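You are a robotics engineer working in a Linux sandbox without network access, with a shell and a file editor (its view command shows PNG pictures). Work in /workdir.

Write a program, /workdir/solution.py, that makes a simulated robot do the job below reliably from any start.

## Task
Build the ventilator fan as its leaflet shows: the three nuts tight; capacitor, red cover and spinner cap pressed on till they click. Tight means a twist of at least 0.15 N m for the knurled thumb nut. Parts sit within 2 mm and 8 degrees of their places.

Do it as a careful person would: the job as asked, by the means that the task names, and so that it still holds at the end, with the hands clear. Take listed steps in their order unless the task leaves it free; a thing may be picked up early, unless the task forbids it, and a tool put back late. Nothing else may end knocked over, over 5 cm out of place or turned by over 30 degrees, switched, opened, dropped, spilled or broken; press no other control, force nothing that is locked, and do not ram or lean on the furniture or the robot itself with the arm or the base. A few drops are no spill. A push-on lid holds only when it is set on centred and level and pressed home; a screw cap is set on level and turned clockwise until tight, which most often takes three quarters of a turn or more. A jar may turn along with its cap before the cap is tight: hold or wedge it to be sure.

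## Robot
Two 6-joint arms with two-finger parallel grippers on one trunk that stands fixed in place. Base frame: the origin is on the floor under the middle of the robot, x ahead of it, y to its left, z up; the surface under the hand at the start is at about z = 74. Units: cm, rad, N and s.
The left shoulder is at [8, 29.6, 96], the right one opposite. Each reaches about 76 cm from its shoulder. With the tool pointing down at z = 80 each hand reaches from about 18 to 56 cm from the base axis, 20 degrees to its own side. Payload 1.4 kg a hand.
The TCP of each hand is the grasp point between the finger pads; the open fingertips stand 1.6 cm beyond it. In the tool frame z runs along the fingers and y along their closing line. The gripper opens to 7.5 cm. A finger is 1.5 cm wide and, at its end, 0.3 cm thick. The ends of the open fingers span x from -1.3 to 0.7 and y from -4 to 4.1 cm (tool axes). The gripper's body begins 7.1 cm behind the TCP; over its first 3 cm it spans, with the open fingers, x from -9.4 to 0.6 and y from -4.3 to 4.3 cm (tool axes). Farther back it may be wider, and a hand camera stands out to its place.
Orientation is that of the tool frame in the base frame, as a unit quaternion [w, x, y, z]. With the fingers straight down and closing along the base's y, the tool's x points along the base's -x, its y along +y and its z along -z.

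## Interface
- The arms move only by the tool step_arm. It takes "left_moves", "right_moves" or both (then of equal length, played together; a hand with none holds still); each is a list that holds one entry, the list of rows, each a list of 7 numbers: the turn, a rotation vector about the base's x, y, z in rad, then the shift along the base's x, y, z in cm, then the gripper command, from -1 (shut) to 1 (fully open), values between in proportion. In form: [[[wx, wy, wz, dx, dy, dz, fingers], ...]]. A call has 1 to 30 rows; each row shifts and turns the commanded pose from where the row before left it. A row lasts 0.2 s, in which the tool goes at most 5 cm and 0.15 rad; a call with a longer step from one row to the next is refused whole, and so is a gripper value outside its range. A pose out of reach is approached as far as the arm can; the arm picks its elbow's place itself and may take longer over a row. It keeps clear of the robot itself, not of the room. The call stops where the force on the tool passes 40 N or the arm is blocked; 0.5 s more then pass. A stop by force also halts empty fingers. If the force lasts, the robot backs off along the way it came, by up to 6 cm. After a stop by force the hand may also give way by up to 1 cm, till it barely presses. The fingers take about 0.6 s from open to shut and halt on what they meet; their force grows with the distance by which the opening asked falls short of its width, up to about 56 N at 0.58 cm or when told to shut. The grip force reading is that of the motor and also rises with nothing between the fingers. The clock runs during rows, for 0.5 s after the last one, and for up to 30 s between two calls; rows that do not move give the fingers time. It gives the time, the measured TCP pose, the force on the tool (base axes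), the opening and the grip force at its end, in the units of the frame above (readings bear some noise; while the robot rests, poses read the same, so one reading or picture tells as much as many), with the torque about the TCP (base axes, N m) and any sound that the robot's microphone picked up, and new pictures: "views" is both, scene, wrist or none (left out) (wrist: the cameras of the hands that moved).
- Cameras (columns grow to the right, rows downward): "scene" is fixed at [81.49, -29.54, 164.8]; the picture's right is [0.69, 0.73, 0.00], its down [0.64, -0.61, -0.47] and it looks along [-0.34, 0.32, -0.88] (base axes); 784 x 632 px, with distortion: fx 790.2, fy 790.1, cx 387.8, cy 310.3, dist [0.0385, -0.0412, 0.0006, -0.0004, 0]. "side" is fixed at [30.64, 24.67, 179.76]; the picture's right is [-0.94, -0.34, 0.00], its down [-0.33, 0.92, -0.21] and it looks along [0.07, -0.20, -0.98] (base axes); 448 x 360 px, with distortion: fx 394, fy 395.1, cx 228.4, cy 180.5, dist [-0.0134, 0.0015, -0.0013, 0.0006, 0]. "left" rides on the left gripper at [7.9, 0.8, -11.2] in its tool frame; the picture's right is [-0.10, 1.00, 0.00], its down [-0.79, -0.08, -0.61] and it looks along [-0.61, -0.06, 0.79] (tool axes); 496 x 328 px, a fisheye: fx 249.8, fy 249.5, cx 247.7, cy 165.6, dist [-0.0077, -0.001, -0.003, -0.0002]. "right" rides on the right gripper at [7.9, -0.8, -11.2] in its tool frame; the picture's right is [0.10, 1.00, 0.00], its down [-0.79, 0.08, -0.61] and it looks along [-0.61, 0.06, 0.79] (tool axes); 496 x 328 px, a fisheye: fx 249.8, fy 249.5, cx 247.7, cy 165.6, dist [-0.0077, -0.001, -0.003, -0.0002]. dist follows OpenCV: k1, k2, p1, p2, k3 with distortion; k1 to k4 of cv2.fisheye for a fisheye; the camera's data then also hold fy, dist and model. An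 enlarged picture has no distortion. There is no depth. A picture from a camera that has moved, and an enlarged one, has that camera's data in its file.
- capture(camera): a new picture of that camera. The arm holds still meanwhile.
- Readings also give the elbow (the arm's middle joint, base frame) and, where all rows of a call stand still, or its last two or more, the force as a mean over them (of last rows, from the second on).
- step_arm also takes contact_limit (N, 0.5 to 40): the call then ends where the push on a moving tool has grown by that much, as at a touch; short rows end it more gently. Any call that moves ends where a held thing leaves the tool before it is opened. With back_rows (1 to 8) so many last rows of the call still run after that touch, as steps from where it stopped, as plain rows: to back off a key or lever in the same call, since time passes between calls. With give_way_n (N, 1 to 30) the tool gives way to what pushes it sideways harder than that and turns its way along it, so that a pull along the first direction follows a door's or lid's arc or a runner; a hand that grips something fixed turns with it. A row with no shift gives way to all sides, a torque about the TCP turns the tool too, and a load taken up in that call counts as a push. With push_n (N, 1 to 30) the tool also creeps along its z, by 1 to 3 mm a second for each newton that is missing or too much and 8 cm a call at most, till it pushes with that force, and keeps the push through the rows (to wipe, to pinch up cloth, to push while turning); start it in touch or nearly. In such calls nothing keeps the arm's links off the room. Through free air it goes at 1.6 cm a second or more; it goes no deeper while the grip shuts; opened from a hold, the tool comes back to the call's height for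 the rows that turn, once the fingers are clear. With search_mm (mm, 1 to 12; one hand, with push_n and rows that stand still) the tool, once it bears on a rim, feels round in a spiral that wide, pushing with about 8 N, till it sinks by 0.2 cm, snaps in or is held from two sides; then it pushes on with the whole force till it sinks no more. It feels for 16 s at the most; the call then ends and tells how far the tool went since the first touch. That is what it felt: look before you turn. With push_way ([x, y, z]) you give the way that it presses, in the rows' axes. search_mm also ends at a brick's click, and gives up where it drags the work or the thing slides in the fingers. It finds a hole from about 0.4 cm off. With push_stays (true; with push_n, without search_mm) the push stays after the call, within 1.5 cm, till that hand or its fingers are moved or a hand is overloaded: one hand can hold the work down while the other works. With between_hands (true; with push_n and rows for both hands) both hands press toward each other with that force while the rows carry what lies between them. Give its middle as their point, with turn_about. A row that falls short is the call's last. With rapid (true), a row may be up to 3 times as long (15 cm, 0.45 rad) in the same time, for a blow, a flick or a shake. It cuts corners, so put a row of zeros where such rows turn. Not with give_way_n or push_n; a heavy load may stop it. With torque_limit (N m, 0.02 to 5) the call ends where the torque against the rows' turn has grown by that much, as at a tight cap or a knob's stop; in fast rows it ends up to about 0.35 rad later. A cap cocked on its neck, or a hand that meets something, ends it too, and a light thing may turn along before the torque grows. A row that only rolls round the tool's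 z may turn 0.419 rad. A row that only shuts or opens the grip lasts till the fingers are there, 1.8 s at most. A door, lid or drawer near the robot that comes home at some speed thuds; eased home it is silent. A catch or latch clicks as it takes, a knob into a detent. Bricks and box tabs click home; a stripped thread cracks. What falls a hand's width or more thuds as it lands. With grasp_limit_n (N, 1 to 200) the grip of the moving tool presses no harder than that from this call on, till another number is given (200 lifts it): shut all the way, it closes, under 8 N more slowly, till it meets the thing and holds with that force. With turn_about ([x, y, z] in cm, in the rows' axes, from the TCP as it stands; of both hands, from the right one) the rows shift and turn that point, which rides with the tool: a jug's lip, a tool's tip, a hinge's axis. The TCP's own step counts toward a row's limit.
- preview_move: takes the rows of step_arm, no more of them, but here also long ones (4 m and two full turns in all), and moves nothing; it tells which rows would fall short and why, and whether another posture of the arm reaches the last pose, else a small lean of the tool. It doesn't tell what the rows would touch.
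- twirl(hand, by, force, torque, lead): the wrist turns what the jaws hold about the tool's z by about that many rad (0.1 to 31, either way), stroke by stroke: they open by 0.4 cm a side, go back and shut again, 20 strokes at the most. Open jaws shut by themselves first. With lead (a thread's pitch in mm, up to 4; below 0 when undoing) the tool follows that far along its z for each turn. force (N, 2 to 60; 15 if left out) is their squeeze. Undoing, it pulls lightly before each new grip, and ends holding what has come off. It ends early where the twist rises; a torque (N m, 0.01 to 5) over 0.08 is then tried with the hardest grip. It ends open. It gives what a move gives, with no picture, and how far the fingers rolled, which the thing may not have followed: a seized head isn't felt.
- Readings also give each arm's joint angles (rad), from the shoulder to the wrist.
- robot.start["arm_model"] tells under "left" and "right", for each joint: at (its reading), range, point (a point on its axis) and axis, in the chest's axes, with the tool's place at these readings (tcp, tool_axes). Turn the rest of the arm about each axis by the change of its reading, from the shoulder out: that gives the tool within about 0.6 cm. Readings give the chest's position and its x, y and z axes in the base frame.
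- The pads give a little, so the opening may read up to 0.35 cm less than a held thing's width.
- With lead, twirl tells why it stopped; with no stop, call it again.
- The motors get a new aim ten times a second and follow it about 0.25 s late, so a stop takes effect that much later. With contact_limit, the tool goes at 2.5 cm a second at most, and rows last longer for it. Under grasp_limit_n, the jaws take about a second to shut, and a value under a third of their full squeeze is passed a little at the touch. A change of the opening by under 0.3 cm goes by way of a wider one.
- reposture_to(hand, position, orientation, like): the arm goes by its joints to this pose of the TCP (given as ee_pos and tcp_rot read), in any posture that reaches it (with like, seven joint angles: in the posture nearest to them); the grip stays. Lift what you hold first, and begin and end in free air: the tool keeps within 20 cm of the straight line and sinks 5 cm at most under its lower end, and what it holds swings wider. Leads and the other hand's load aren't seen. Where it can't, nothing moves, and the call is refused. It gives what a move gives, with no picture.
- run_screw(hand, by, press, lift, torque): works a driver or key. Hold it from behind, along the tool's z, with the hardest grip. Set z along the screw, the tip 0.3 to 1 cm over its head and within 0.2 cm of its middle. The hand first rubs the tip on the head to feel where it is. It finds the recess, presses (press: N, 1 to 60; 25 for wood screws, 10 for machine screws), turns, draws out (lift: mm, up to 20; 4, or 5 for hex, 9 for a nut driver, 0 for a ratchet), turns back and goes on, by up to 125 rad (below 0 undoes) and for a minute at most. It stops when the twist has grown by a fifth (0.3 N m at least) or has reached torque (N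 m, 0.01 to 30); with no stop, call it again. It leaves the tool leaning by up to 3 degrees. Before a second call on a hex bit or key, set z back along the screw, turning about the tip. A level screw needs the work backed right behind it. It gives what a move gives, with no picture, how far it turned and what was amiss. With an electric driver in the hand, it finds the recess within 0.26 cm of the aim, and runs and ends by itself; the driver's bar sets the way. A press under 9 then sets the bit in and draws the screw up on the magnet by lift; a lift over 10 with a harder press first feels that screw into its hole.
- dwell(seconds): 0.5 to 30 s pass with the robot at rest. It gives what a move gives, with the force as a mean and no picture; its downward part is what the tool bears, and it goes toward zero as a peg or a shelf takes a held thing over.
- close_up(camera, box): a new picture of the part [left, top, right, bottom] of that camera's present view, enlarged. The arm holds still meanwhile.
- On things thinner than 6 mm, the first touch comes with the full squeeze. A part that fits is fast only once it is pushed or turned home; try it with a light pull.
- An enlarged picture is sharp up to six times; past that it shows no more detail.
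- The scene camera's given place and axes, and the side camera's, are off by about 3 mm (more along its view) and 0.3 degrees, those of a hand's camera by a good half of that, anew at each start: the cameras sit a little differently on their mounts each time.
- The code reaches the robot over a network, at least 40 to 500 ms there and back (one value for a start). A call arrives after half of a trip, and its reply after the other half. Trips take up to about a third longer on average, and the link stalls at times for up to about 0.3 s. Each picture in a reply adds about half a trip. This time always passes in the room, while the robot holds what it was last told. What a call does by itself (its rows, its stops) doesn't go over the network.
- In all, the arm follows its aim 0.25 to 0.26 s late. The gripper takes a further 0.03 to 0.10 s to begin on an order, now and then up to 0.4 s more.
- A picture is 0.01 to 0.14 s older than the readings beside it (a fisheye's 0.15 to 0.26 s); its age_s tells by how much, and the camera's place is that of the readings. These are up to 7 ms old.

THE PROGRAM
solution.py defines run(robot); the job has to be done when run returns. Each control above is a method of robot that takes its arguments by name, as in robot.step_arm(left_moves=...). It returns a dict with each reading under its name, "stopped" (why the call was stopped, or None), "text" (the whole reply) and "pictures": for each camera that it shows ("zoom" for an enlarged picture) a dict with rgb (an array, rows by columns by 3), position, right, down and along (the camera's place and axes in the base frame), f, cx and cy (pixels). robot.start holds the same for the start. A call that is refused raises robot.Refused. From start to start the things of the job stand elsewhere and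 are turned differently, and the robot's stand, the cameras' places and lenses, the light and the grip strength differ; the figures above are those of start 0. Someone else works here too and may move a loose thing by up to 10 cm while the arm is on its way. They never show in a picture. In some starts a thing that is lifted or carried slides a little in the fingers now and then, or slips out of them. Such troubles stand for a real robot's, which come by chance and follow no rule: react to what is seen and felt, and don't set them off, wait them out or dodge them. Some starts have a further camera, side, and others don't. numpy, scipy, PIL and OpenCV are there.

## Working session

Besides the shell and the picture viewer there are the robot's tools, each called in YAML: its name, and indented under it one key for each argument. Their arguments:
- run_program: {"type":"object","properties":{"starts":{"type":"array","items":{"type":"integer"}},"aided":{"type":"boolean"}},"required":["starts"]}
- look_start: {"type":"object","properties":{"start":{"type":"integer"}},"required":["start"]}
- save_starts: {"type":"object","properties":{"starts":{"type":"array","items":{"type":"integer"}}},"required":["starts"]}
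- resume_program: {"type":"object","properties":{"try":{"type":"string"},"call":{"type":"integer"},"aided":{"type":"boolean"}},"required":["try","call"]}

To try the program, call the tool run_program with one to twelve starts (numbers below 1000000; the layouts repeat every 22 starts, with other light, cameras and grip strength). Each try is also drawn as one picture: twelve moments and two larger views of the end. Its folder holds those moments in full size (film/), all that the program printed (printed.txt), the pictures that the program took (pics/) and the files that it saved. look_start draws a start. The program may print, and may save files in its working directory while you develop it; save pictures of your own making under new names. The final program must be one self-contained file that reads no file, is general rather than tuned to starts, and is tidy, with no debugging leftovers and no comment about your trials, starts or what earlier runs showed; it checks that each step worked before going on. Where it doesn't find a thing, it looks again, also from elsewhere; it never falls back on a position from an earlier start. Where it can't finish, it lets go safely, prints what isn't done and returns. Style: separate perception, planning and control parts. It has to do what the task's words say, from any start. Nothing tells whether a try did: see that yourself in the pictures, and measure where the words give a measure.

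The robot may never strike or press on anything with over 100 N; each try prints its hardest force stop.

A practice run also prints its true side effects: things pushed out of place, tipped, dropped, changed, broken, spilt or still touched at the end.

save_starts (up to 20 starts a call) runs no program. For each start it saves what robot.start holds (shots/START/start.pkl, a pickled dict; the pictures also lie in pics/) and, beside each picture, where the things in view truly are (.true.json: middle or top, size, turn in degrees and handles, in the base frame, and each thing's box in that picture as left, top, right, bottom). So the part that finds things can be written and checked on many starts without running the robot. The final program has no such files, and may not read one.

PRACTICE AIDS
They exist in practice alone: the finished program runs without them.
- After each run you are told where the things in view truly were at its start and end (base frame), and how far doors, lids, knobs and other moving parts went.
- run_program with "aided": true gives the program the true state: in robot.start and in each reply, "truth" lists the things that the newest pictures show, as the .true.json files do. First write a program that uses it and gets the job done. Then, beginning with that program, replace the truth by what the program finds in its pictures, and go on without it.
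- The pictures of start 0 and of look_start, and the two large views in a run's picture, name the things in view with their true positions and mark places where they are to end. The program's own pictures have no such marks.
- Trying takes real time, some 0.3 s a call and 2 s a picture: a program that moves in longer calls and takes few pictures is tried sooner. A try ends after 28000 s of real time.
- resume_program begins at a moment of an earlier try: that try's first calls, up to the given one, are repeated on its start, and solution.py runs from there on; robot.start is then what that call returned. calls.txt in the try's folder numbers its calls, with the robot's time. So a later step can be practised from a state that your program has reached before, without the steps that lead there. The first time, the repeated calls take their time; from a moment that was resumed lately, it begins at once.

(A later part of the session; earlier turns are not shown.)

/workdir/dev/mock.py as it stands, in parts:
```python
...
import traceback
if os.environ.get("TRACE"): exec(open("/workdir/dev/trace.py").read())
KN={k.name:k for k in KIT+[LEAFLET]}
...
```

run_program:
  starts: [132,136,137,138,139,140,141,142,143,144,145,148]

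```text
start 132: the program ran to its end; ended at 763 s after 449 calls; force stops 0; side effects: none; picture: runs/013_start132/film.png
truly, at the start (base frame, cm): ventilator frame middle [48.7, 5.4, 77.3], turned -85.0 degrees; long distance tube middle [44.1, 23.8, 77.2], turned 116.0 degrees; long distance tube middle [36.3, 39.3, 76.0], turned 39.0 degrees; long distance tube middle [53.5, 38.4, 76.0], turned -97.0 degrees; red-sealed bearing middle [26.8, 1.7, 74.4], turned -151.0 degrees; red-sealed bearing middle [43.9, 40.8, 74.4], turned -86.0 degrees; small wound stator middle [38.8, -34.7, 75.9], turned -81.0 degrees; cage rotor middle [67.2, 35.0, 79.0], turned 93.0 degrees; nylon spacer middle [37.4, 10.3, 74.5], turned -52.0 degrees; three-eared end shield middle [53.1, -19.2, 75.4], turned -81.0 degrees; shaft collar middle [35.9, 16.8, 74.4], turned -13.0 degrees; fan propeller middle [64.9, 3.5, 75.1], turned -87.0 degrees; porcelain fuse carrier middle [38.4, -10.8, 75.0], turned 134.0 degrees; knurled thumb nut middle [55.5, 19.2, 75.9], turned -164.0 degrees; knurled thumb nut middle [49.4, 36.1, 74.7], turned -12.0 degrees; knurled thumb nut middle [69.1, 20.6, 74.7], turned 33.0 degrees
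truly, at the end (base frame, cm): ventilator frame middle [38.6, -1.2, 77.3], turned -24.0 degrees; long distance tube middle [36.7, -5.7, 77.4], turned 32.0 degrees; long distance tube middle [43.4, -0.7, 77.4], turned 45.0 degrees; long distance tube middle [35.8, 2.6, 77.4], turned -110.0 degrees; red-sealed bearing middle [38.6, -1.2, 80.0], turned -179.0 degrees; red-sealed bearing middle [38.6, -1.2, 75.6], turned -148.0 degrees; small wound stator middle [38.6, -1.2, 77.5], turned -54.0 degrees; cage rotor middle [38.6, -1.2, 80.2], turned 41.0 degrees; nylon spacer middle [38.6, -1.2, 79.1], turned 177.0 degrees; three-eared end shield middle [38.2, -2.3, 79.6], turned -23.0 degrees; shaft collar middle [35.9, 16.8, 74.4], turned -13.0 degrees; fan propeller middle [64.9, 3.5, 75.1], turned -87.0 degrees; porcelain fuse carrier middle [41.8, -8.3, 76.1], turned 157.0 degrees; knurled thumb nut middle [55.5, 19.2, 75.9], turned -164.0 degrees; knurled thumb nut middle [36.7, -5.6, 80.5], turned 171.0 degrees; knurled thumb nut middle [69.1, 20.6, 74.7], turned 33.0 degrees
CRASH                                        ~~^^^
  File "solution.py", line 2538, in <lambda>
    nm=lambda o:o.kind.name if isinstance(o,Thing) else round(20*o.solids[1].corners[:,1].min())
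                                                                 ~~~~~~~~^^^
IndexError: list index out of range

start 136: the program ran to its end; ended at 777 s after 526 calls; force stops 0; side effects: none; picture: runs/013_start136/film.png
truly, at the start (base frame, cm): ventilator frame middle [30.5, -7.2, 77.3], turned 106.0 degrees; long distance tube middle [39.0, 5.4, 76.0], turned 56.0 degrees; long distance tube middle [57.8, -14.0, 76.0], turned 124.0 degrees; long distance tube middle [45.4, -17.7, 76.0], turned -65.0 degrees; red-sealed bearing middle [51.9, 1.2, 74.4], turned 89.0 degrees; red-sealed bearing middle [47.9, 0.4, 74.4], turned 175.0 degrees; small wound stator middle [35.5, -30.3, 75.9], turned 22.0 degrees; cage rotor middle [67.7, 8.3, 79.0], turned 2.0 degrees; nylon spacer middle [33.3, 7.6, 74.5], turned -23.0 degrees; three-eared end shield middle [60.7, -32.2, 75.4], turned -168.0 degrees; shaft collar middle [39.8, 26.4, 74.4], turned 148.0 degrees; fan propeller middle [65.3, -5.3, 75.1], turned -90.0 degrees; porcelain fuse carrier middle [36.1, 19.3, 75.0], turned -114.0 degrees; knurled thumb nut middle [51.1, 18.7, 75.9], turned 37.0 degrees; knurled thumb nut middle [52.5, -12.9, 74.7], turned -65.0 degrees; knurled thumb nut middle [50.5, 8.0, 75.9], turned -116.0 degrees
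truly, at the end (base frame, cm): ventilator frame middle [32.8, -4.4, 77.3], turned 86.0 degrees; long distance tube middle [37.6, -4.7, 77.4], turned 63.0 degrees; long distance tube middle [30.2, -8.4, 77.4], turned 39.0 degrees; long distance tube middle [30.7, -0.1, 77.4], turned 12.0 degrees; red-sealed bearing middle [32.8, -4.4, 80.0], turned -174.0 degrees; red-sealed bearing middle [32.8, -4.4, 75.6], turned 80.0 degrees; small wound stator middle [32.8, -4.4, 77.5], turned 109.0 degrees; cage rotor middle [32.8, -4.4, 80.2], turned -29.0 degrees; nylon spacer middle [32.8, -4.4, 79.1], turned -50.0 degrees; three-eared end shield middle [32.3, -3.4, 79.6], turned -154.0 degrees; shaft collar middle [39.8, 26.4, 74.4], turned 148.0 degrees; fan propeller middle [65.3, -5.3, 75.1], turned -90.0 degrees; porcelain fuse carrier middle [38.4, 1.0, 76.1], turned -94.0 degrees; knurled thumb nut middle [51.1, 18.7, 75.9], turned 37.0 degrees; knurled thumb nut middle [38.8, -6.2, 75.4], turned -176.0 degrees; knurled thumb nut middle [50.5, 8.0, 75.9], turned -116.0 degrees
Setback: no good grip on the bearing.
Setback: no good grip on the end shield.
CRASH                                        ~~^^^
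  File "solution.py", line 2538, in <lambda>
    nm=lambda o:o.kind.name if isinstance(o,Thing) else round(20*o.solids[1].corners[:,1].min())
                                                                 ~~~~~~~~^^^
IndexError: list index out of range

start 137: the program ran to its end; ended at 834 s after 539 calls; force stops 0; side effects: none; picture: runs/013_start137/film.png
truly, at the start (base frame, cm): ventilator frame middle [44.6, -4.4, 77.3], turned 36.0 degrees; long distance tube middle [60.3, 8.5, 76.0], turned 165.0 degrees; long distance tube middle [36.6, 32.0, 76.0], turned 29.0 degrees; long distance tube middle [70.6, 26.8, 76.0], turned 81.0 degrees; red-sealed bearing middle [30.1, 0.9, 74.4], turned -93.0 degrees; red-sealed bearing middle [32.3, 19.2, 74.4], turned -51.0 degrees; small wound stator middle [48.9, -29.2, 75.9], turned 87.0 degrees; cage rotor middle [49.4, 32.7, 79.0], turned 173.0 degrees; nylon spacer middle [42.8, 26.1, 75.7], turned 124.0 degrees; three-eared end shield middle [64.2, -14.5, 75.4], turned -82.0 degrees; shaft collar middle [62.0, 33.0, 74.4], turned 156.0 degrees; fan propeller middle [65.3, -0.3, 75.1], turned -90.0 degrees; porcelain fuse carrier middle [61.6, 27.2, 76.2], turned -114.0 degrees; knurled thumb nut middle [54.4, 15.6, 75.9], turned 139.0 degrees; knurled thumb nut middle [37.8, 15.6, 74.7], turned -137.0 degrees; knurled thumb nut middle [38.4, -19.3, 74.7], turned 180.0 degrees
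truly, at the end (base frame, cm): ventilator frame middle [34.8, -0.9, 77.3], turned -3.0 degrees; long distance tube middle [39.1, 1.3, 77.4], turned -165.0 degrees; long distance tube middle [34.5, -5.7, 77.4], turned -54.0 degrees; long distance tube middle [30.7, 1.7, 77.4], turned 36.0 degrees; red-sealed bearing middle [34.8, -0.9, 80.0], turned -105.0 degrees; red-sealed bearing middle [34.8, -0.9, 75.6], turned -73.0 degrees; small wound stator middle [34.8, -0.9, 77.5], turned 125.0 degrees; cage rotor middle [34.8, -0.9, 80.2], turned 131.0 degrees; nylon spacer middle [34.8, -0.9, 79.1], turned 91.0 degrees; three-eared end shield middle [34.7, -1.9, 79.6], turned -3.0 degrees; shaft collar middle [62.0, 33.0, 74.4], turned 156.0 degrees; fan propeller middle [65.3, -0.3, 75.1], turned -90.0 degrees; porcelain fuse carrier middle [40.3, -6.4, 76.1], turned 177.0 degrees; knurled thumb nut middle [54.4, 15.6, 75.9], turned 139.0 degrees; knurled thumb nut middle [37.8, 15.6, 74.7], turned -137.0 degrees; knurled thumb nut middle [33.4, -12.9, 74.7], turned -80.0 degrees
CRASH                                        ~~^^^
  File "solution.py", line 2538, in <lambda>
    nm=lambda o:o.kind.name if isinstance(o,Thing) else round(20*o.solids[1].corners[:,1].min())
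                                                                 ~~~~~~~~^^^
IndexError: list index out of range

start 138: the program ran to its end; ended at 528 s after 391 calls; force stops 0; side effects: none; picture: runs/013_start138/film.png
truly, at the start (base frame, cm): ventilator frame middle [31.7, -7.0, 77.3], turned -130.0 degrees; long distance tube middle [64.6, 13.9, 77.2], turned -126.0 degrees; long distance tube middle [47.4, 26.2, 76.0], turned 78.0 degrees; long distance tube middle [54.3, -18.0, 76.0], turned 17.0 degrees; red-sealed bearing middle [63.9, 3.3, 74.4], turned -34.0 degrees; red-sealed bearing middle [47.3, 3.5, 74.4], turned 38.0 degrees; small wound stator middle [31.9, -28.1, 75.9], turned 64.0 degrees; cage rotor middle [64.7, 24.9, 79.0], turned -153.0 degrees; nylon spacer middle [31.2, 21.6, 74.5], turned -169.0 degrees; three-eared end shield middle [49.7, -32.1, 75.4], turned 91.0 degrees; shaft collar middle [51.9, 3.8, 74.4], turned 135.0 degrees; fan propeller middle [57.9, -7.1, 75.1], turned 171.0 degrees; porcelain fuse carrier middle [50.4, 29.7, 75.0], turned 156.0 degrees; knurled thumb nut middle [61.1, 30.3, 74.7], turned 20.0 degrees; knurled thumb nut middle [56.6, 26.6, 74.7], turned 154.0 degrees; knurled thumb nut middle [38.6, 29.6, 74.7], turned -112.0 degrees
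truly, at the end (base frame, cm): ventilator frame middle [35.3, -4.3, 77.3], turned -110.0 degrees; long distance tube middle [39.0, -1.2, 77.4], turned 156.0 degrees; long distance tube middle [36.2, -9.1, 77.4], turned -21.0 degrees; long distance tube middle [30.8, -2.6, 77.4], turned 37.0 degrees; red-sealed bearing middle [63.9, 3.3, 74.4], turned -34.0 degrees; red-sealed bearing middle [35.3, -4.3, 75.6], turned -53.0 degrees; small wound stator middle [35.3, -4.4, 77.5], turned 105.0 degrees; cage rotor middle [35.3, -4.3, 80.2], turned 157.0 degrees; nylon spacer middle [31.2, 21.6, 74.5], turned -169.0 degrees; three-eared end shield middle [49.7, -32.1, 75.4], turned 91.0 degrees; shaft collar middle [51.9, 3.8, 74.4], turned 135.0 degrees; fan propeller middle [57.9, -7.1, 75.1], turned 171.0 degrees; porcelain fuse carrier middle [28.4, -7.9, 76.1], turned 70.0 degrees; knurled thumb nut middle [61.1, 30.3, 74.7], turned 20.0 degrees; knurled thumb nut middle [56.6, 26.6, 74.7], turned 154.0 degrees; knurled thumb nut middle [38.6, 29.6, 74.7], turned -112.0 degrees
CRASH                                        ~~^^^
  File "solution.py", line 2538, in <lambda>
    nm=lambda o:o.kind.name if isinstance(o,Thing) else round(20*o.solids[1].corners[:,1].min())
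                                                                 ~~~~~~~~^^^
IndexError: list index out of range

start 139: the program ran to its end; ended at 876 s after 610 calls; force stops 0; side effects: none; picture: runs/013_start139/film.png
truly, at the start (base frame, cm): ventilator frame middle [46.6, -11.6, 77.3], turned -6.0 degrees; long distance tube middle [39.7, 20.1, 77.2], turned -162.0 degrees; long distance tube middle [45.0, 4.2, 76.0], turned -82.0 degrees; long distance tube middle [57.4, 14.2, 77.2], turned 31.0 degrees; red-sealed bearing middle [33.5, -1.7, 74.4], turned 68.0 degrees; red-sealed bearing middle [50.9, 28.5, 74.4], turned -105.0 degrees; small wound stator middle [46.9, -42.9, 75.9], turned 108.0 degrees; cage rotor middle [36.3, 12.5, 79.0], turned -23.0 degrees; nylon spacer middle [34.8, 21.4, 74.5], turned 129.0 degrees; three-eared end shield middle [63.0, -32.2, 75.4], turned 145.0 degrees; shaft collar middle [57.1, 26.0, 74.4], turned -22.0 degrees; fan propeller middle [64.2, -0.7, 75.1], turned 94.0 degrees; porcelain fuse carrier middle [65.6, 22.0, 76.2], turned -174.0 degrees; knurled thumb nut middle [33.0, -10.3, 74.7], turned 133.0 degrees; knurled thumb nut middle [45.9, 28.3, 74.7], turned 114.0 degrees; knurled thumb nut middle [68.1, 18.5, 74.7], turned 41.0 degrees
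truly, at the end (base frame, cm): ventilator frame middle [32.9, 0.7, 77.3], turned -25.0 degrees; long distance tube middle [30.9, -3.7, 77.4], turned 111.0 degrees; long distance tube middle [37.7, 1.1, 77.4], turned -60.0 degrees; long distance tube middle [30.2, 4.6, 77.4], turned -96.0 degrees; red-sealed bearing middle [32.9, 0.7, 75.6], turned 65.0 degrees; red-sealed bearing middle [32.9, 0.7, 80.0], turned -150.0 degrees; small wound stator middle [32.9, 0.7, 77.5], turned 163.0 degrees; cage rotor middle [33.0, 0.7, 80.2], turned -37.0 degrees; nylon spacer middle [32.9, 0.7, 79.1], turned 84.0 degrees; three-eared end shield middle [32.3, 1.6, 79.6], turned -145.0 degrees; shaft collar middle [57.1, 26.0, 74.4], turned -22.0 degrees; fan propeller middle [64.2, -0.7, 75.1], turned 94.0 degrees; porcelain fuse carrier middle [36.0, -6.5, 76.1], turned 155.0 degrees; knurled thumb nut middle [25.4, -10.3, 74.7], turned 132.0 degrees; knurled thumb nut middle [30.9, -3.7, 80.5], turned 30.0 degrees; knurled thumb nut middle [42.1, 6.2, 74.7], turned 82.0 degrees
Setback: the nut is not where it was.
CRASH                                        ~~^^^
  File "solution.py", line 2538, in <lambda>
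    nm=lambda o:o.kind.name if isinstance(o,Thing) else round(20*o.solids[1].corners[:,1].min())
                                                                 ~~~~~~~~^^^
IndexError: list index out of range

start 140: the program ran to its end; ended at 648 s after 482 calls; force stops 0; side effects: none; picture: runs/013_start140/film.png
truly, at the start (base frame, cm): ventilator frame middle [49.3, -6.6, 77.3], turned -92.0 degrees; long distance tube middle [50.6, 30.0, 76.0], turned -145.0 degrees; long distance tube middle [35.2, 22.1, 76.0], turned 94.0 degrees; long distance tube middle [54.5, 28.9, 76.0], turned 66.0 degrees; red-sealed bearing middle [27.2, -2.8, 74.4], turned -67.0 degrees; red-sealed bearing middle [52.0, 21.2, 75.6], turned -13.0 degrees; small wound stator middle [23.6, -20.0, 75.9], turned -144.0 degrees; cage rotor middle [42.3, 8.4, 80.2], turned -54.0 degrees; nylon spacer middle [70.3, 11.6, 74.5], turned -50.0 degrees; three-eared end shield middle [43.5, -38.1, 75.4], turned 159.0 degrees; shaft collar middle [64.5, 27.0, 74.4], turned 37.0 degrees; fan propeller middle [64.9, -4.6, 75.1], turned -92.0 degrees; porcelain fuse carrier middle [55.6, 6.0, 76.2], turned 12.0 degrees; knurled thumb nut middle [64.1, 19.0, 75.9], turned -2.0 degrees; knurled thumb nut middle [38.4, -17.6, 74.7], turned -166.0 degrees; knurled thumb nut middle [35.4, 10.7, 74.7], turned 175.0 degrees
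truly, at the end (base frame, cm): ventilator frame middle [37.7, -4.2, 77.3], turned -92.0 degrees; long distance tube middle [40.4, -0.2, 77.4], turned 99.0 degrees; long distance tube middle [32.9, -4.0, 77.4], turned 82.0 degrees; long distance tube middle [39.9, -8.5, 77.4], turned 94.0 degrees; red-sealed bearing middle [37.8, -4.2, 75.6], turned -29.0 degrees; red-sealed bearing middle [37.7, -4.2, 80.0], turned 35.0 degrees; small wound stator middle [37.7, -4.3, 77.5], turned -134.0 degrees; cage rotor middle [37.7, -4.2, 80.2], turned -37.0 degrees; nylon spacer middle [37.8, -4.2, 79.1], turned -22.0 degrees; three-eared end shield middle [44.5, -37.2, 75.4], turned 160.0 degrees; shaft collar middle [64.5, 27.0, 74.4], turned 37.0 degrees; fan propeller middle [64.9, -4.6, 75.1], turned -92.0 degrees; porcelain fuse carrier middle [32.3, -9.8, 76.1], turned -93.0 degrees; knurled thumb nut middle [64.1, 19.0, 75.9], turned -2.0 degrees; knurled thumb nut middle [38.4, -17.6, 74.7], turned -166.0 degrees; knurled thumb nut middle [35.4, 10.7, 74.7], turned 175.0 degrees
Setback: the end shield slipped out of the fingers.
CRASH                                        ~~^^^
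  File "solution.py", line 2538, in <lambda>
    nm=lambda o:o.kind.name if isinstance(o,Thing) else round(20*o.solids[1].corners[:,1].min())
                                                                 ~~~~~~~~^^^
IndexError: list index out of range

start 141: the program ran to its end; ended at 287 s after 181 calls; force stops 0; side effects: none; picture: runs/013_start141/film.png
truly, at the start (base frame, cm): ventilator frame middle [49.2, -7.6, 77.3], turned -86.0 degrees; long distance tube middle [62.5, 12.1, 77.2], turned 167.0 degrees; long distance tube middle [68.9, 15.9, 76.0], turned -5.0 degrees; long distance tube middle [53.4, 24.9, 76.0], turned -36.0 degrees; red-sealed bearing middle [47.3, 35.9, 74.4], turned 114.0 degrees; red-sealed bearing middle [34.9, 3.8, 74.4], turned -70.0 degrees; small wound stator middle [28.7, -25.6, 75.9], turned 54.0 degrees; cage rotor middle [46.5, 26.2, 79.0], turned 103.0 degrees; nylon spacer middle [27.8, 10.8, 74.5], turned 53.0 degrees; three-eared end shield middle [56.6, -27.5, 75.4], turned 105.0 degrees; shaft collar middle [56.9, 28.0, 74.4], turned -87.0 degrees; fan propeller middle [65.2, -7.7, 75.1], turned -90.0 degrees; porcelain fuse carrier middle [69.8, -19.4, 75.0], turned -34.0 degrees; knurled thumb nut middle [36.0, 21.9, 74.7], turned -137.0 degrees; knurled thumb nut middle [68.6, 12.3, 74.7], turned -174.0 degrees; knurled thumb nut middle [35.0, -7.7, 74.7], turned 122.0 degrees
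truly, at the end (base frame, cm): ventilator frame middle [33.3, -8.3, 77.3], turned -26.0 degrees; long distance tube middle [62.5, 12.1, 77.2], turned 167.0 degrees; long distance tube middle [68.9, 15.9, 76.0], turned -5.0 degrees; long distance tube middle [53.4, 24.9, 76.0], turned -36.0 degrees; red-sealed bearing middle [47.3, 35.9, 74.4], turned 114.0 degrees; red-sealed bearing middle [34.9, 3.8, 74.4], turned -70.0 degrees; small wound stator middle [28.7, -25.6, 75.9], turned 54.0 degrees; cage rotor middle [46.5, 26.2, 79.0], turned 103.0 degrees; nylon spacer middle [27.8, 10.8, 74.5], turned 53.0 degrees; three-eared end shield middle [56.6, -27.5, 75.4], turned 105.0 degrees; shaft collar middle [56.9, 28.0, 74.4], turned -87.0 degrees; fan propeller middle [65.2, -7.7, 75.1], turned -90.0 degrees; porcelain fuse carrier middle [69.8, -19.4, 75.0], turned -34.0 degrees; knurled thumb nut middle [36.0, 21.9, 74.7], turned -137.0 degrees; knurled thumb nut middle [68.6, 12.3, 74.7], turned -174.0 degrees; knurled thumb nut middle [44.5, -39.9, 74.7], turned 63.0 degrees
CRASH                                        ~~^^^
  File "solution.py", line 2538, in <lambda>
    nm=lambda o:o.kind.name if isinstance(o,Thing) else round(20*o.solids[1].corners[:,1].min())
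                                                                 ~~~~~~~~^^^
IndexError: list index out of range

start 142: the program ran to its end; ended at 732 s after 544 calls; force stops 0; side effects: none; picture: runs/013_start142/film.png
truly, at the start (base frame, cm): ventilator frame middle [46.6, 0.2, 77.3], turned -23.0 degrees; long distance tube middle [36.0, 29.4, 76.0], turned -146.0 degrees; long distance tube middle [62.5, 30.1, 76.0], turned 170.0 degrees; long distance tube middle [60.5, 35.4, 76.0], turned -151.0 degrees; red-sealed bearing middle [30.6, 13.3, 74.4], turned -112.0 degrees; red-sealed bearing middle [69.8, 11.6, 74.4], turned 160.0 degrees; small wound stator middle [37.5, -17.4, 75.9], turned -121.0 degrees; cage rotor middle [50.6, 27.4, 80.2], turned 156.0 degrees; nylon spacer middle [54.1, 40.1, 74.5], turned -94.0 degrees; three-eared end shield middle [53.4, -23.4, 75.4], turned -9.0 degrees; shaft collar middle [39.4, 13.5, 75.6], turned -87.0 degrees; fan propeller middle [65.0, 1.5, 75.1], turned -90.0 degrees; porcelain fuse carrier middle [54.9, 31.4, 75.2], turned -73.0 degrees; knurled thumb nut middle [40.3, 28.5, 75.9], turned -156.0 degrees; knurled thumb nut middle [47.9, 33.4, 74.7], turned 177.0 degrees; knurled thumb nut middle [37.0, 22.5, 74.7], turned 86.0 degrees
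truly, at the end (base frame, cm): ventilator frame middle [34.8, 0.2, 77.3], turned -3.0 degrees; long distance tube middle [34.6, -4.6, 77.4], turned 133.0 degrees; long distance tube middle [30.7, 2.7, 77.4], turned 157.0 degrees; long distance tube middle [39.1, 2.3, 77.4], turned -144.0 degrees; red-sealed bearing middle [34.8, 0.1, 75.6], turned -124.0 degrees; red-sealed bearing middle [34.9, 0.2, 80.0], turned 136.0 degrees; small wound stator middle [34.9, 0.2, 77.5], turned -104.0 degrees; cage rotor middle [34.8, 0.1, 80.2], turned 114.0 degrees; nylon spacer middle [34.8, 0.2, 79.1], turned -123.0 degrees; three-eared end shield middle [35.8, 0.7, 79.6], turned 117.0 degrees; shaft collar middle [39.4, 13.5, 75.6], turned -87.0 degrees; fan propeller middle [65.0, 1.5, 75.1], turned -90.0 degrees; porcelain fuse carrier middle [40.4, -5.3, 76.1], turned -3.0 degrees; knurled thumb nut middle [40.3, 28.5, 75.9], turned -156.0 degrees; knurled thumb nut middle [30.0, -0.6, 75.8], turned -78.0 degrees; knurled thumb nut middle [37.0, 22.5, 74.7], turned 86.0 degrees
CRASH                                        ~~^^^
  File "solution.py", line 2538, in <lambda>
    nm=lambda o:o.kind.name if isinstance(o,Thing) else round(20*o.solids[1].corners[:,1].min())
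                                                                 ~~~~~~~~^^^
IndexError: list index out of range

start 143: the program ran to its end; ended at 877 s after 569 calls; force stops 0; side effects: vf nut1 is still touched; vf capacitor is still touched; vf pillar0 does not stay where it was left; vf cover does not stay where it was left; vf rotor does not stay where it was left; vf pillar1 does not stay where it was left; picture: runs/013_start143/film.png
truly, at the start (base frame, cm): ventilator frame middle [49.3, -8.0, 77.3], turned -90.0 degrees; long distance tube middle [65.5, 18.2, 77.2], turned -106.0 degrees; long distance tube middle [53.0, 6.0, 76.0], turned -170.0 degrees; long distance tube middle [46.3, 30.6, 76.0], turned 157.0 degrees; red-sealed bearing middle [50.7, 21.4, 75.6], turned 28.0 degrees; red-sealed bearing middle [33.9, -6.1, 74.4], turned 67.0 degrees; small wound stator middle [35.7, -22.2, 75.9], turned 146.0 degrees; cage rotor middle [32.1, 12.2, 79.0], turned 90.0 degrees; nylon spacer middle [32.4, 8.0, 74.5], turned 99.0 degrees; three-eared end shield middle [54.5, -35.3, 75.4], turned 145.0 degrees; shaft collar middle [41.3, 3.4, 74.4], turned -33.0 degrees; fan propeller middle [65.3, -5.0, 75.1], turned -89.0 degrees; porcelain fuse carrier middle [68.3, 10.0, 74.6], turned 81.0 degrees; knurled thumb nut middle [64.9, 4.0, 74.7], turned -153.0 degrees; knurled thumb nut middle [34.5, 26.7, 74.7], turned -1.0 degrees; knurled thumb nut middle [60.4, 27.2, 74.7], turned 52.0 degrees
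truly, at the end (base frame, cm): ventilator frame middle [33.5, -4.9, 78.4], turned -29.0 degrees; long distance tube middle [31.1, -0.8, 79.2], turned -148.0 degrees; long distance tube middle [38.3, -4.8, 77.9], turned 90.0 degrees; long distance tube middle [31.2, -9.0, 78.5], turned 57.0 degrees; red-sealed bearing middle [33.9, -5.1, 81.1], turned -11.0 degrees; red-sealed bearing middle [33.3, -4.8, 76.7], turned 78.0 degrees; small wound stator middle [33.5, -4.9, 78.6], turned 146.0 degrees; cage rotor middle [33.9, -5.1, 81.3], turned 80.0 degrees; nylon spacer middle [33.8, -5.0, 80.2], turned 109.0 degrees; three-eared end shield middle [33.3, -4.1, 80.8], turned -149.0 degrees; shaft collar middle [41.3, 3.4, 74.4], turned -33.0 degrees; fan propeller middle [65.3, -5.0, 75.1], turned -89.0 degrees; porcelain fuse carrier middle [35.8, -12.2, 76.4], turned 150.0 degrees; knurled thumb nut middle [64.9, 4.0, 74.7], turned -153.0 degrees; knurled thumb nut middle [31.6, -9.3, 81.6], turned -43.0 degrees; knurled thumb nut middle [60.4, 27.2, 74.7], turned 52.0 degrees
Setback: no good grip on the fuse carrier.
Setback: the fuse carrier is not where it was.
Setback: no good grip on the fuse carrier.
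Setback: no way to take the fuse carrier.
CRASH                                        ~~^^^
  File "solution.py", line 2538, in <lambda>
    nm=lambda o:o.kind.name if isinstance(o,Thing) else round(20*o.solids[1].corners[:,1].min())
                                                                 ~~~~~~~~^^^
IndexError: list index out of range

start 144: the program ran to its end; ended at 363 s after 246 calls; force stops 0; side effects: none; picture: runs/013_start144/film.png
truly, at the start (base frame, cm): ventilator frame middle [49.2, -0.9, 77.3], turned -179.0 degrees; long distance tube middle [33.5, 18.1, 76.0], turned -19.0 degrees; long distance tube middle [52.6, 22.5, 77.2], turned 140.0 degrees; long distance tube middle [36.1, 30.3, 76.0], turned -97.0 degrees; red-sealed bearing middle [27.9, 22.7, 74.4], turned 67.0 degrees; red-sealed bearing middle [36.8, 35.0, 74.4], turned -8.0 degrees; small wound stator middle [28.6, 1.2, 75.9], turned 102.0 degrees; cage rotor middle [44.6, 40.7, 79.0], turned -69.0 degrees; nylon spacer middle [53.6, 42.6, 74.5], turned 6.0 degrees; three-eared end shield middle [58.1, -21.3, 75.4], turned -5.0 degrees; shaft collar middle [62.9, 18.8, 75.6], turned 102.0 degrees; fan propeller middle [65.3, 4.8, 75.1], turned -90.0 degrees; porcelain fuse carrier middle [68.9, 16.1, 75.0], turned 19.0 degrees; knurled thumb nut middle [53.4, 10.2, 74.7], turned 162.0 degrees; knurled thumb nut middle [31.8, 10.7, 74.7], turned 104.0 degrees; knurled thumb nut middle [45.5, 15.6, 74.7], turned -118.0 degrees
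truly, at the end (base frame, cm): ventilator frame middle [35.2, 0.2, 77.3], turned -180.0 degrees; long distance tube middle [33.5, 18.1, 76.0], turned -19.0 degrees; long distance tube middle [52.6, 22.5, 77.2], turned 140.0 degrees; long distance tube middle [36.1, 30.3, 76.0], turned -97.0 degrees; red-sealed bearing middle [27.9, 22.7, 74.4], turned 67.0 degrees; red-sealed bearing middle [36.8, 35.0, 74.4], turned -8.0 degrees; small wound stator middle [34.1, -17.0, 75.9], turned 72.0 degrees; cage rotor middle [44.6, 40.7, 79.0], turned -69.0 degrees; nylon spacer middle [53.6, 42.6, 74.5], turned 6.0 degrees; three-eared end shield middle [58.1, -21.3, 75.4], turned -5.0 degrees; shaft collar middle [62.9, 18.8, 75.6], turned 102.0 degrees; fan propeller middle [65.3, 4.8, 75.1], turned -90.0 degrees; porcelain fuse carrier middle [37.9, 50.0, 75.0], turned -21.0 degrees; knurled thumb nut middle [53.4, 10.2, 74.7], turned 162.0 degrees; knurled thumb nut middle [31.8, 10.7, 74.7], turned 104.0 degrees; knurled thumb nut middle [45.5, 15.6, 74.7], turned -118.0 degrees
Setback: no good grip on the fuse carrier.
Setback: the fuse carrier is not where it was.
Setback: no way to take the fuse carrier.
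Setback: no way to take the fuse carrier.
Setback: no way to take the fuse carrier.
Setback: no way to take the fuse carrier.
Setback: no way to take the fuse carrier.
Setback: no way to take the fuse carrier.
Not done: fuse carrier, red cover, tube, tube, tube, bearing, stator, rotor, nylon spacer, bearing, end shield, nut, nut, nut, collar, propeller, spinner cap.

start 145: the program ran to its end; ended at 554 s after 346 calls; force stops 0; side effects: none; picture: runs/013_start145/film.png
truly, at the start (base frame, cm): ventilator frame middle [50.0, -6.6, 77.3], turned -89.0 degrees; long distance tube middle [38.4, 1.7, 76.0], turned -144.0 degrees; long distance tube middle [62.7, 29.6, 76.0], turned 5.0 degrees; long distance tube middle [42.7, 4.6, 76.0], turned -10.0 degrees; red-sealed bearing middle [33.1, 2.6, 74.4], turned -163.0 degrees; red-sealed bearing middle [72.9, 18.0, 74.4], turned -6.0 degrees; small wound stator middle [24.0, -16.0, 75.9], turned 83.0 degrees; cage rotor middle [38.0, -6.4, 79.0], turned 61.0 degrees; nylon spacer middle [62.6, 4.0, 74.5], turned 170.0 degrees; three-eared end shield middle [50.4, -36.2, 75.4], turned -155.0 degrees; shaft collar middle [24.2, -4.1, 74.4], turned 154.0 degrees; fan propeller middle [65.3, -5.3, 75.1], turned -90.0 degrees; porcelain fuse carrier middle [59.4, 21.2, 76.2], turned -167.0 degrees; knurled thumb nut middle [56.5, 7.8, 75.9], turned 97.0 degrees; knurled thumb nut middle [53.2, 26.6, 74.7], turned -64.0 degrees; knurled thumb nut middle [41.2, 15.3, 75.9], turned 79.0 degrees
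truly, at the end (base frame, cm): ventilator frame middle [31.5, 3.8, 77.6], turned -68.0 degrees; long distance tube middle [27.0, 2.1, 77.6], turned -153.0 degrees; long distance tube middle [32.1, 8.6, 77.5], turned -84.0 degrees; long distance tube middle [35.2, 0.9, 77.8], turned -9.0 degrees; red-sealed bearing middle [33.2, -5.9, 74.4], turned -160.0 degrees; red-sealed bearing middle [77.5, 15.0, 74.4], turned 133.0 degrees; small wound stator middle [24.0, -16.0, 75.9], turned 83.0 degrees; cage rotor middle [38.0, -6.4, 79.0], turned 61.0 degrees; nylon spacer middle [62.6, 4.0, 74.5], turned 170.0 degrees; three-eared end shield middle [50.4, -36.2, 75.4], turned -155.0 degrees; shaft collar middle [24.2, -4.1, 74.4], turned 154.0 degrees; fan propeller middle [65.3, -5.3, 75.1], turned -90.0 degrees; porcelain fuse carrier middle [28.8, -3.5, 76.5], turned 112.0 degrees; knurled thumb nut middle [56.4, 7.8, 75.9], turned 97.0 degrees; knurled thumb nut middle [53.2, 26.6, 74.7], turned -64.0 degrees; knurled thumb nut middle [41.1, 15.3, 75.9], turned 79.0 degrees
Setback: the bearing is not where it was.
Setback: the fingers missed the bearing.
Setback: no good grip on the bearing.
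CRASH                                        ~~^^^
  File "solution.py", line 2538, in <lambda>
    nm=lambda o:o.kind.name if isinstance(o,Thing) else round(20*o.solids[1].corners[:,1].min())
                                                                 ~~~~~~~~^^^
IndexError: list index out of range

start 148: the program ran to its end; ended at 787 s after 421 calls; force stops 0; side effects: none; picture: runs/013_start148/film.png
truly, at the start (base frame, cm): ventilator frame middle [57.7, -29.0, 77.3], turned 79.0 degrees; long distance tube middle [46.6, 10.9, 77.2], turned -161.0 degrees; long distance tube middle [40.0, 28.8, 76.0], turned 50.0 degrees; long distance tube middle [60.5, 18.6, 77.2], turned 22.0 degrees; red-sealed bearing middle [49.8, -8.1, 74.4], turned -93.0 degrees; red-sealed bearing middle [73.1, 17.1, 74.4], turned 46.0 degrees; small wound stator middle [38.6, -21.8, 75.9], turned -141.0 degrees; cage rotor middle [54.5, 28.0, 79.0], turned -82.0 degrees; nylon spacer middle [65.4, 3.5, 74.5], turned 164.0 degrees; three-eared end shield middle [33.4, -8.7, 75.4], turned -24.0 degrees; shaft collar middle [50.5, 11.4, 75.6], turned 119.0 degrees; fan propeller middle [61.1, -5.9, 75.1], turned -91.0 degrees; porcelain fuse carrier middle [34.7, 18.6, 75.0], turned 143.0 degrees; knurled thumb nut middle [47.3, 30.1, 74.7], turned -26.0 degrees; knurled thumb nut middle [59.3, 28.3, 74.7], turned -143.0 degrees; knurled thumb nut middle [36.2, 10.1, 74.7], turned -14.0 degrees
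truly, at the end (base frame, cm): ventilator frame middle [32.6, -4.0, 77.3], turned 99.0 degrees; long distance tube middle [29.7, -0.3, 77.4], turned 178.0 degrees; long distance tube middle [37.4, -3.3, 77.4], turned 50.0 degrees; long distance tube middle [30.9, -8.5, 77.4], turned -70.0 degrees; red-sealed bearing middle [32.7, -4.0, 75.6], turned -32.0 degrees; red-sealed bearing middle [76.6, 15.5, 74.4], turned 110.0 degrees; small wound stator middle [32.7, -4.0, 77.5], turned -112.0 degrees; cage rotor middle [32.7, -4.0, 80.2], turned -131.0 degrees; nylon spacer middle [32.7, -4.0, 79.1], turned 134.0 degrees; three-eared end shield middle [34.6, -36.5, 75.4], turned -75.0 degrees; shaft collar middle [50.5, 11.4, 75.6], turned 119.0 degrees; fan propeller middle [61.1, -5.9, 75.1], turned -91.0 degrees; porcelain fuse carrier middle [36.9, 2.5, 76.1], turned 99.0 degrees; knurled thumb nut middle [47.3, 30.1, 74.7], turned -26.0 degrees; knurled thumb nut middle [59.3, 28.3, 74.7], turned -143.0 degrees; knurled thumb nut middle [36.2, 10.1, 74.7], turned -14.0 degrees
Setback: the fingers missed the bearing.
Setback: the fingers missed the bearing.
Setback: no way to take the bearing.
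Setback: no way to take the bearing.
Setback: no way to take the bearing.
Setback: no way to take the bearing.
Setback: no way to take the bearing.
Setback: no way to take the bearing.
Not done: bearing, end shield, nut, nut, nut, collar, propeller, spinner cap.
```

```bash
cd /workdir && python - <<'E'
s=open('dev/trace.py').read()
s=s.replace("""    nm=lambda o:o.kind.name if isinstance(o,Thing) else round(20*o.solids[1].corners[:,1].min())
""","""    def nm(o):
        if isinstance(o,Thing): return o.kind.name
        for kk in _ALL:
            if o.solids is kk.solids: return kk.name
        try: return round(20*o.solids[1].corners[:,1].min())
        except Exception: return None
""")
open('dev/trace.py','w').write(s)
E
cut -c1-200 runs/013_start132/trace.txt | grep -v "^ " | awk '$1>=0' | sed -n '1,400p' | grep -vE "fit frame|fit [a-z ]+ s0\.[4-9]" | tail -150
```

```text
205 329  set_in Fitting L bearing[43.6 41.7 75.2] cost 3.5 tilt0 w2.4 o4.0
206 334   pass_gate 0.59 0.50
212 341    close_in 4 [-0.01  0.   -0.07] 0.3
213 342    lower 0.50 -> True
213 342      h 0.40 F [-0.4, 1.1, 1.3]
213 342  let_go L
217 345   misfit -> 0.07 0.01
217 345  secure -> True
217 345 DONE bearing cpu 28
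217 345 fit step:stator
217 345  take Fitting R stator[ 39.1 -34.6  74. ] cost 1.1 tilt0 w6.0 o7.5
220 354   fit stator s0.39 sh1.00 d [-0.01 -0.31 -0.07] [-0.  0.  0.] chi1
223 359   close_in 3 [ 0.05 -0.02 -0.01] 0.2
226 362   fit stator s0.37 sh0.97 d [ 0.07 -0.09 -0.03] [-0.2 -0.6 -0. ] chi1
226 362  held w5.93 [-0.09  0.07  0.04  0.01  0.01 -0.  ]
226 362  set_in Fitting R stator[ 38.7 -34.8  74.9] cost 2.2 tilt0 w6.0 o7.5
227 367   pass_gate 1.23 1.15
228 367    fit stator s0.39 sh0.97 d [ 0.03 -0.   -0.01] [-0.2 -0.4 -0. ] chi0
234 375    close_in 5 [-0.03  0.03  0.14] 0.5
235 376    lower 1.15 -> True
235 376      h 0.91 F [0.2, 0.7, -2.1]
235 376   pass_gate 0.45 0.00
236 377    close_in 1 [0.03 0.04 0.27] 0.2
237 379    lower 0.00 -> True
237 379      h -0.06 F [-0.4, 1.2, -0.3]
237 379  let_go R
241 382    fit stator s0.37 sh0.89 d [ 0.03  0.03 -0.04] [ 0.3 -0.1  0. ] chi0
241 382   misfit -> -0.04 0.00
241 382  secure -> True
241 382 DONE stator cpu 30
241 382 fit step:rotor
241 382  take Fitting L rotor[67.4 35.9 74. ] cost 0.7 tilt35 w0.6 o2.2
244 391   fit rotor s0.33 sh1.00 d [-0.33  0.25 -0.  ] [ 0. -0. -0.] chi0
244 391   fit rotor s0.12 sh1.00 d [-1.35  1.82 -0.02] [-0. -0. -0.] chi14
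244 391   fit rotor s0.33 sh1.00 d [-0.33  0.26 -0.  ] [0.1 0.  0. ] chi0
247 397   close_in 3 [-0.06 -0.06 -0.06] 0.5
251 401   fit rotor s0.37 sh0.81 d [-0.05 -0.02  0.09] [ 0.1 -0.   0. ] chi1
251 401  held w0.47 [ 0.12  0.04 -0.03 -0.   -0.01  0.  ]
251 401  set_in Fitting L rotor[67.2 36.1 76.1] cost 1.7 tilt35 w0.6 o2.2
252 406   pass_gate 2.85 2.77
258 412    close_in 4 [0.   0.02 0.03] 0.2
259 414    lower 2.77 -> True
259 414      h 2.43 F [0.3, 0.5, -0.4]
259 414   pass_gate 2.07 1.57
260 415    close_in 1 [-0.01  0.04 -0.06] 0.2
261 417    lower 1.57 -> True
261 417      h 1.34 F [0.2, 0.1, -1.1]
261 417   pass_gate 0.87 -0.00
262 418    close_in 1 [-0.02 -0.03 -0.05] 0.2
264 421    lower -0.00 -> True
264 421      h 0.05 F [0.7, 0.5, 2.7]
264 421  let_go L
268 424   misfit -> 0.03 0.01
268 424  secure -> True
268 424 DONE rotor cpu 31
268 424 fit step:nylon spacer
268 424  take Fitting L spacer[37.5 10.9 74. ] cost 1.8 tilt0 w1.5 o3.1
273 437   close_in 3 [ 0.03 -0.03  0.03] 0.4
276 440  held w1.37 [ 0.02  0.08  0.07 -0.01  0.01  0.01]
276 440  set_in Fitting L spacer[37.4 10.9 75.4] cost 2.8 tilt0 w1.5 o3.1
277 447   pass_gate 6.53 3.50
278 447    fit nylon spacer s0.36 sh0.73 d [ 0.   -0.01 -0.02] [ 0.1  0.  -0. ] chi0
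284 453    close_in 4 [0.06 0.02 0.27] 0.3
287 458    lower 3.50 -> True
287 458      h 3.34 F [0.6, -1.4, 0.8]
287 458   pass_gate 2.80 -0.00
288 459    close_in 1 [-0.03 -0.03  0.  ] 0.0
291 464    lower -0.00 -> True
291 464      h -0.09 F [0.9, 0.8, 2.5]
291 464  let_go L
295 468   misfit -> 0.07 0.02
295 468  secure -> True
295 468 DONE nylon spacer cpu 36
295 468 fit step:bearing
295 468  take Fitting R bearing[26.9  2.1 74. ] cost 0.8 tilt0 w2.4 o4.0
301 482   close_in 3 [0.05 0.1  0.03] 0.4
304 484  held w2.26 [-0.08 -0.12 -0.08 -0.02  0.    0.  ]
304 484  set_in Fitting R bearing[26.7  2.2 75.3] cost 1.8 tilt0 w2.4 o4.0
305 488   pass_gate 5.53 2.50
306 488    fit bearing s0.37 sh0.90 d [-0.01 -0.01  0.03] [ 0.1 -0.2  0. ] chi0
308 488    fit rotor s0.34 sh0.80 d [-0.01 -0.01 -0.01] [0.1 0.3 0. ] chi0
314 497    close_in 6 [-0.01  0.    0.1 ] 0.3
317 502    lower 2.50 -> True
317 502      h 2.25 F [0.8, 0.5, 0.1]
317 502   pass_gate 1.80 0.12
318 503    close_in 1 [0.   0.04 0.18] 0.4
319 505     wiggle 6
320 508     wiggle 9
321 512    lower 0.12 -> False
321 512      h 1.63 F [2.8, 2.7, 5.3]
330 522    close_in 5 [-0.05  0.04 -0.02] 0.5
331 524     wiggle 6
332 527     wiggle 9
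334 532    lower 0.12 -> True
334 532      h -0.11 F [3.9, 3.7, 2.1]
334 532  let_go R
338 536   misfit -> -0.06 0.01
338 536  secure -> True
338 536 DONE bearing cpu 38
338 536 fit step:end shield
338 536  take Fitting R shield[ 54.4 -18.7  74. ] cost 0.7 tilt0 w3.2 o4.8
343 546   close_in 3 [ 0.07  0.03 -0.02] 0.3
346 548  held w3.10 [ 0.07  0.04  0.08  0.01  0.   -0.  ]
346 548  set_in Fitting R shield[ 54.2 -18.9  74.6] cost 1.7 tilt0 w3.2 o4.8
347 553   pass_gate 5.56 1.98
350 553    fit rotor s0.37 sh0.18 d [-0. -0.  0.] [0.9 0.5 0.3] chi1
354 560    close_in 4 [ 0.09 -0.01  0.29] 0.4
357 564    lower 1.98 -> True
357 564      h 1.68 F [0.2, -0.1, 0.1]
357 564   pass_gate 1.28 0.00
358 566    close_in 1 [0.05 0.01 0.19] 0.3
360 568    lower 0.00 -> True
360 568      h 0.04 F [1.0, 0.6, 1.5]
360 568  let_go R
364 572   misfit -> 0.03 0.01
364 572  secure -> True
364 572 DONE end shield cpu 39
364 572 fit step:nut
364 572  take Fitting L nut[49.5 37.  74. ] cost 1.1 tilt0 w2.2 o3.8
371 586   close_in 3 [-0.04  0.02 -0.05] 0.3
374 589  held w2.05 [-0.14 -0.13  0.02  0.03 -0.03  0.  ]
374 589  set_in Fitting L nut[49.2 36.9 75.1] cost 2.0 tilt0 w2.2 o3.8
376 597   pass_gate 0.93 0.45
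377 597    fit nut s0.33 sh0.67 d [ 0.   -0.01  0.  ] [-0.1  0.1 -0. ] chi0
377 597    fit nut s0.34 sh0.67 d [-0.07 -0.12 -0.15] [-1.1  0.2  0. ] chi0
384 606    close_in 6 [ 0.04 -0.01 -0.04] 0.6
385 608    lower 0.45 -> True
385 608      h 0.60 F [-0.8, -0.4, 1.7]
385 608  let_go L
387 611  screw_on
392 621    close_in 3 [ 0.01 -0.11  0.12] 0.4
392 621   reach_nut -> 2.79
393 625   turn 2.79 False False turns 0.44 w2.04 T [0.01, 0.06, 0.06] F [3.3, -4.5, 2.2] e [-0.11  0.06  0.05] frame [39.17  0.1 ] -25.4
397 634   turn 2.79 False False turns 0.89 w2.07 T [0.04, -0.06, 0.01] F [1.5, -2.3, 0.1] e [-0.18 -0.02  0.01] frame [39.17  0.08] -25.4
399 640   turn 2.79 False False turns 1.33 w2.06 T [-0.08, -0.15, 0.04] F [0.3, -1.0, 1.7] e [-0.18  0.01  0.03] frame [39.17  0.08] -25.4
401 647   turn 2.79 False False turns 1.77 w2.04 T [-0.13, -0.02, 0.06] F [1.9, -2.0, -0.2] e [-0.17  0.07 -0.11] frame [39.17  0.08] -25.4
404 655   turn 2.79 False False turns 2.21 w2.05 T [0.03, 0.15, 0.0] F [4.2, -5.2, 3.1] e [-0.17  0.1  -0.2 ] frame [39.13  0.09] -25.4
406 662   turn 2.79 False False turns 2.66 w2.07 T [-0.54, -0.29, 0.06] F [0.1, -1.5, 0.9] e [-0.23  0.04  0.01] frame [39.13  0.09] -25.4
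408 668   turn 2.79 False False turns 3.10 w2.07 T [0.03, 0.03, 0.03] F [2.4, -4.4, 0.5] e [-0.23  0.01 -0.04] frame [39.13  0.09] -25.4
412 677   turn 2.79 False False turns 3.54 w2.01 T [-0.06, 0.04, 0.04] F [1.2, -3.7, 0.9] e [-0.16  0.02 -0.19] frame [39.17  0.1 ] -25.4
414 684   turn 2.79 False False turns 3.99 w2.09 T [-0.27, -0.21, 0.04] F [0.9, -2.1, 0.3] e [-0.19 -0.01 -0.11] frame [39.17  0.1 ] -25.4
416 691   turn 2.79 False False turns 4.43 w2.05 T [-0.36, -0.35, 0.08] F [-2.2, 0.8, 0.3] e [-0.08  0.05  0.1 ] frame [39.17  0.1 ] -25.4
419 698   turn 2.79 False False turns 4.87 w2.09 T [-0.22, -0.15, 0.1] F [0.1, -3.3, 3.7] e [-0.07  0.02 -0.09] frame [39.18  0.08] -25.3
421 705   turn 2.79 False False turns 5.31 w2.04 T [0.01, -0.02, 0.03] F [2.3, -3.1, -0.1] e [-0.14  0.01 -0.06] frame [39.18  0.08] -25.3
424 713   turn 2.79 False False turns 5.75 w2.08 T [-0.11, -0.09, 0.07] F [1.7, -1.9, 0.1] e [-0.16  0.01 -0.15] frame [39.18  0.08] -25.3
428 729   turn 2.00 True False turns 6.07 w2.02 T [-0.19, 0.0, 0.18] F [-4.0, 2.8, 7.0] e [0.02 0.06 0.23] frame [39.19  0.14] -25.2
435 744   turn 2.00 True False turns 6.38 w0.01 T [-0.06, -0.03, 0.02] F [0.2, 0.9, 2.1] e [ 1.74 -1.43  4.13] frame [38.87  0.11] -25.4
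438 754  survey
449 759 Traceback (most recent call last):
IndexError: list index out of range
```

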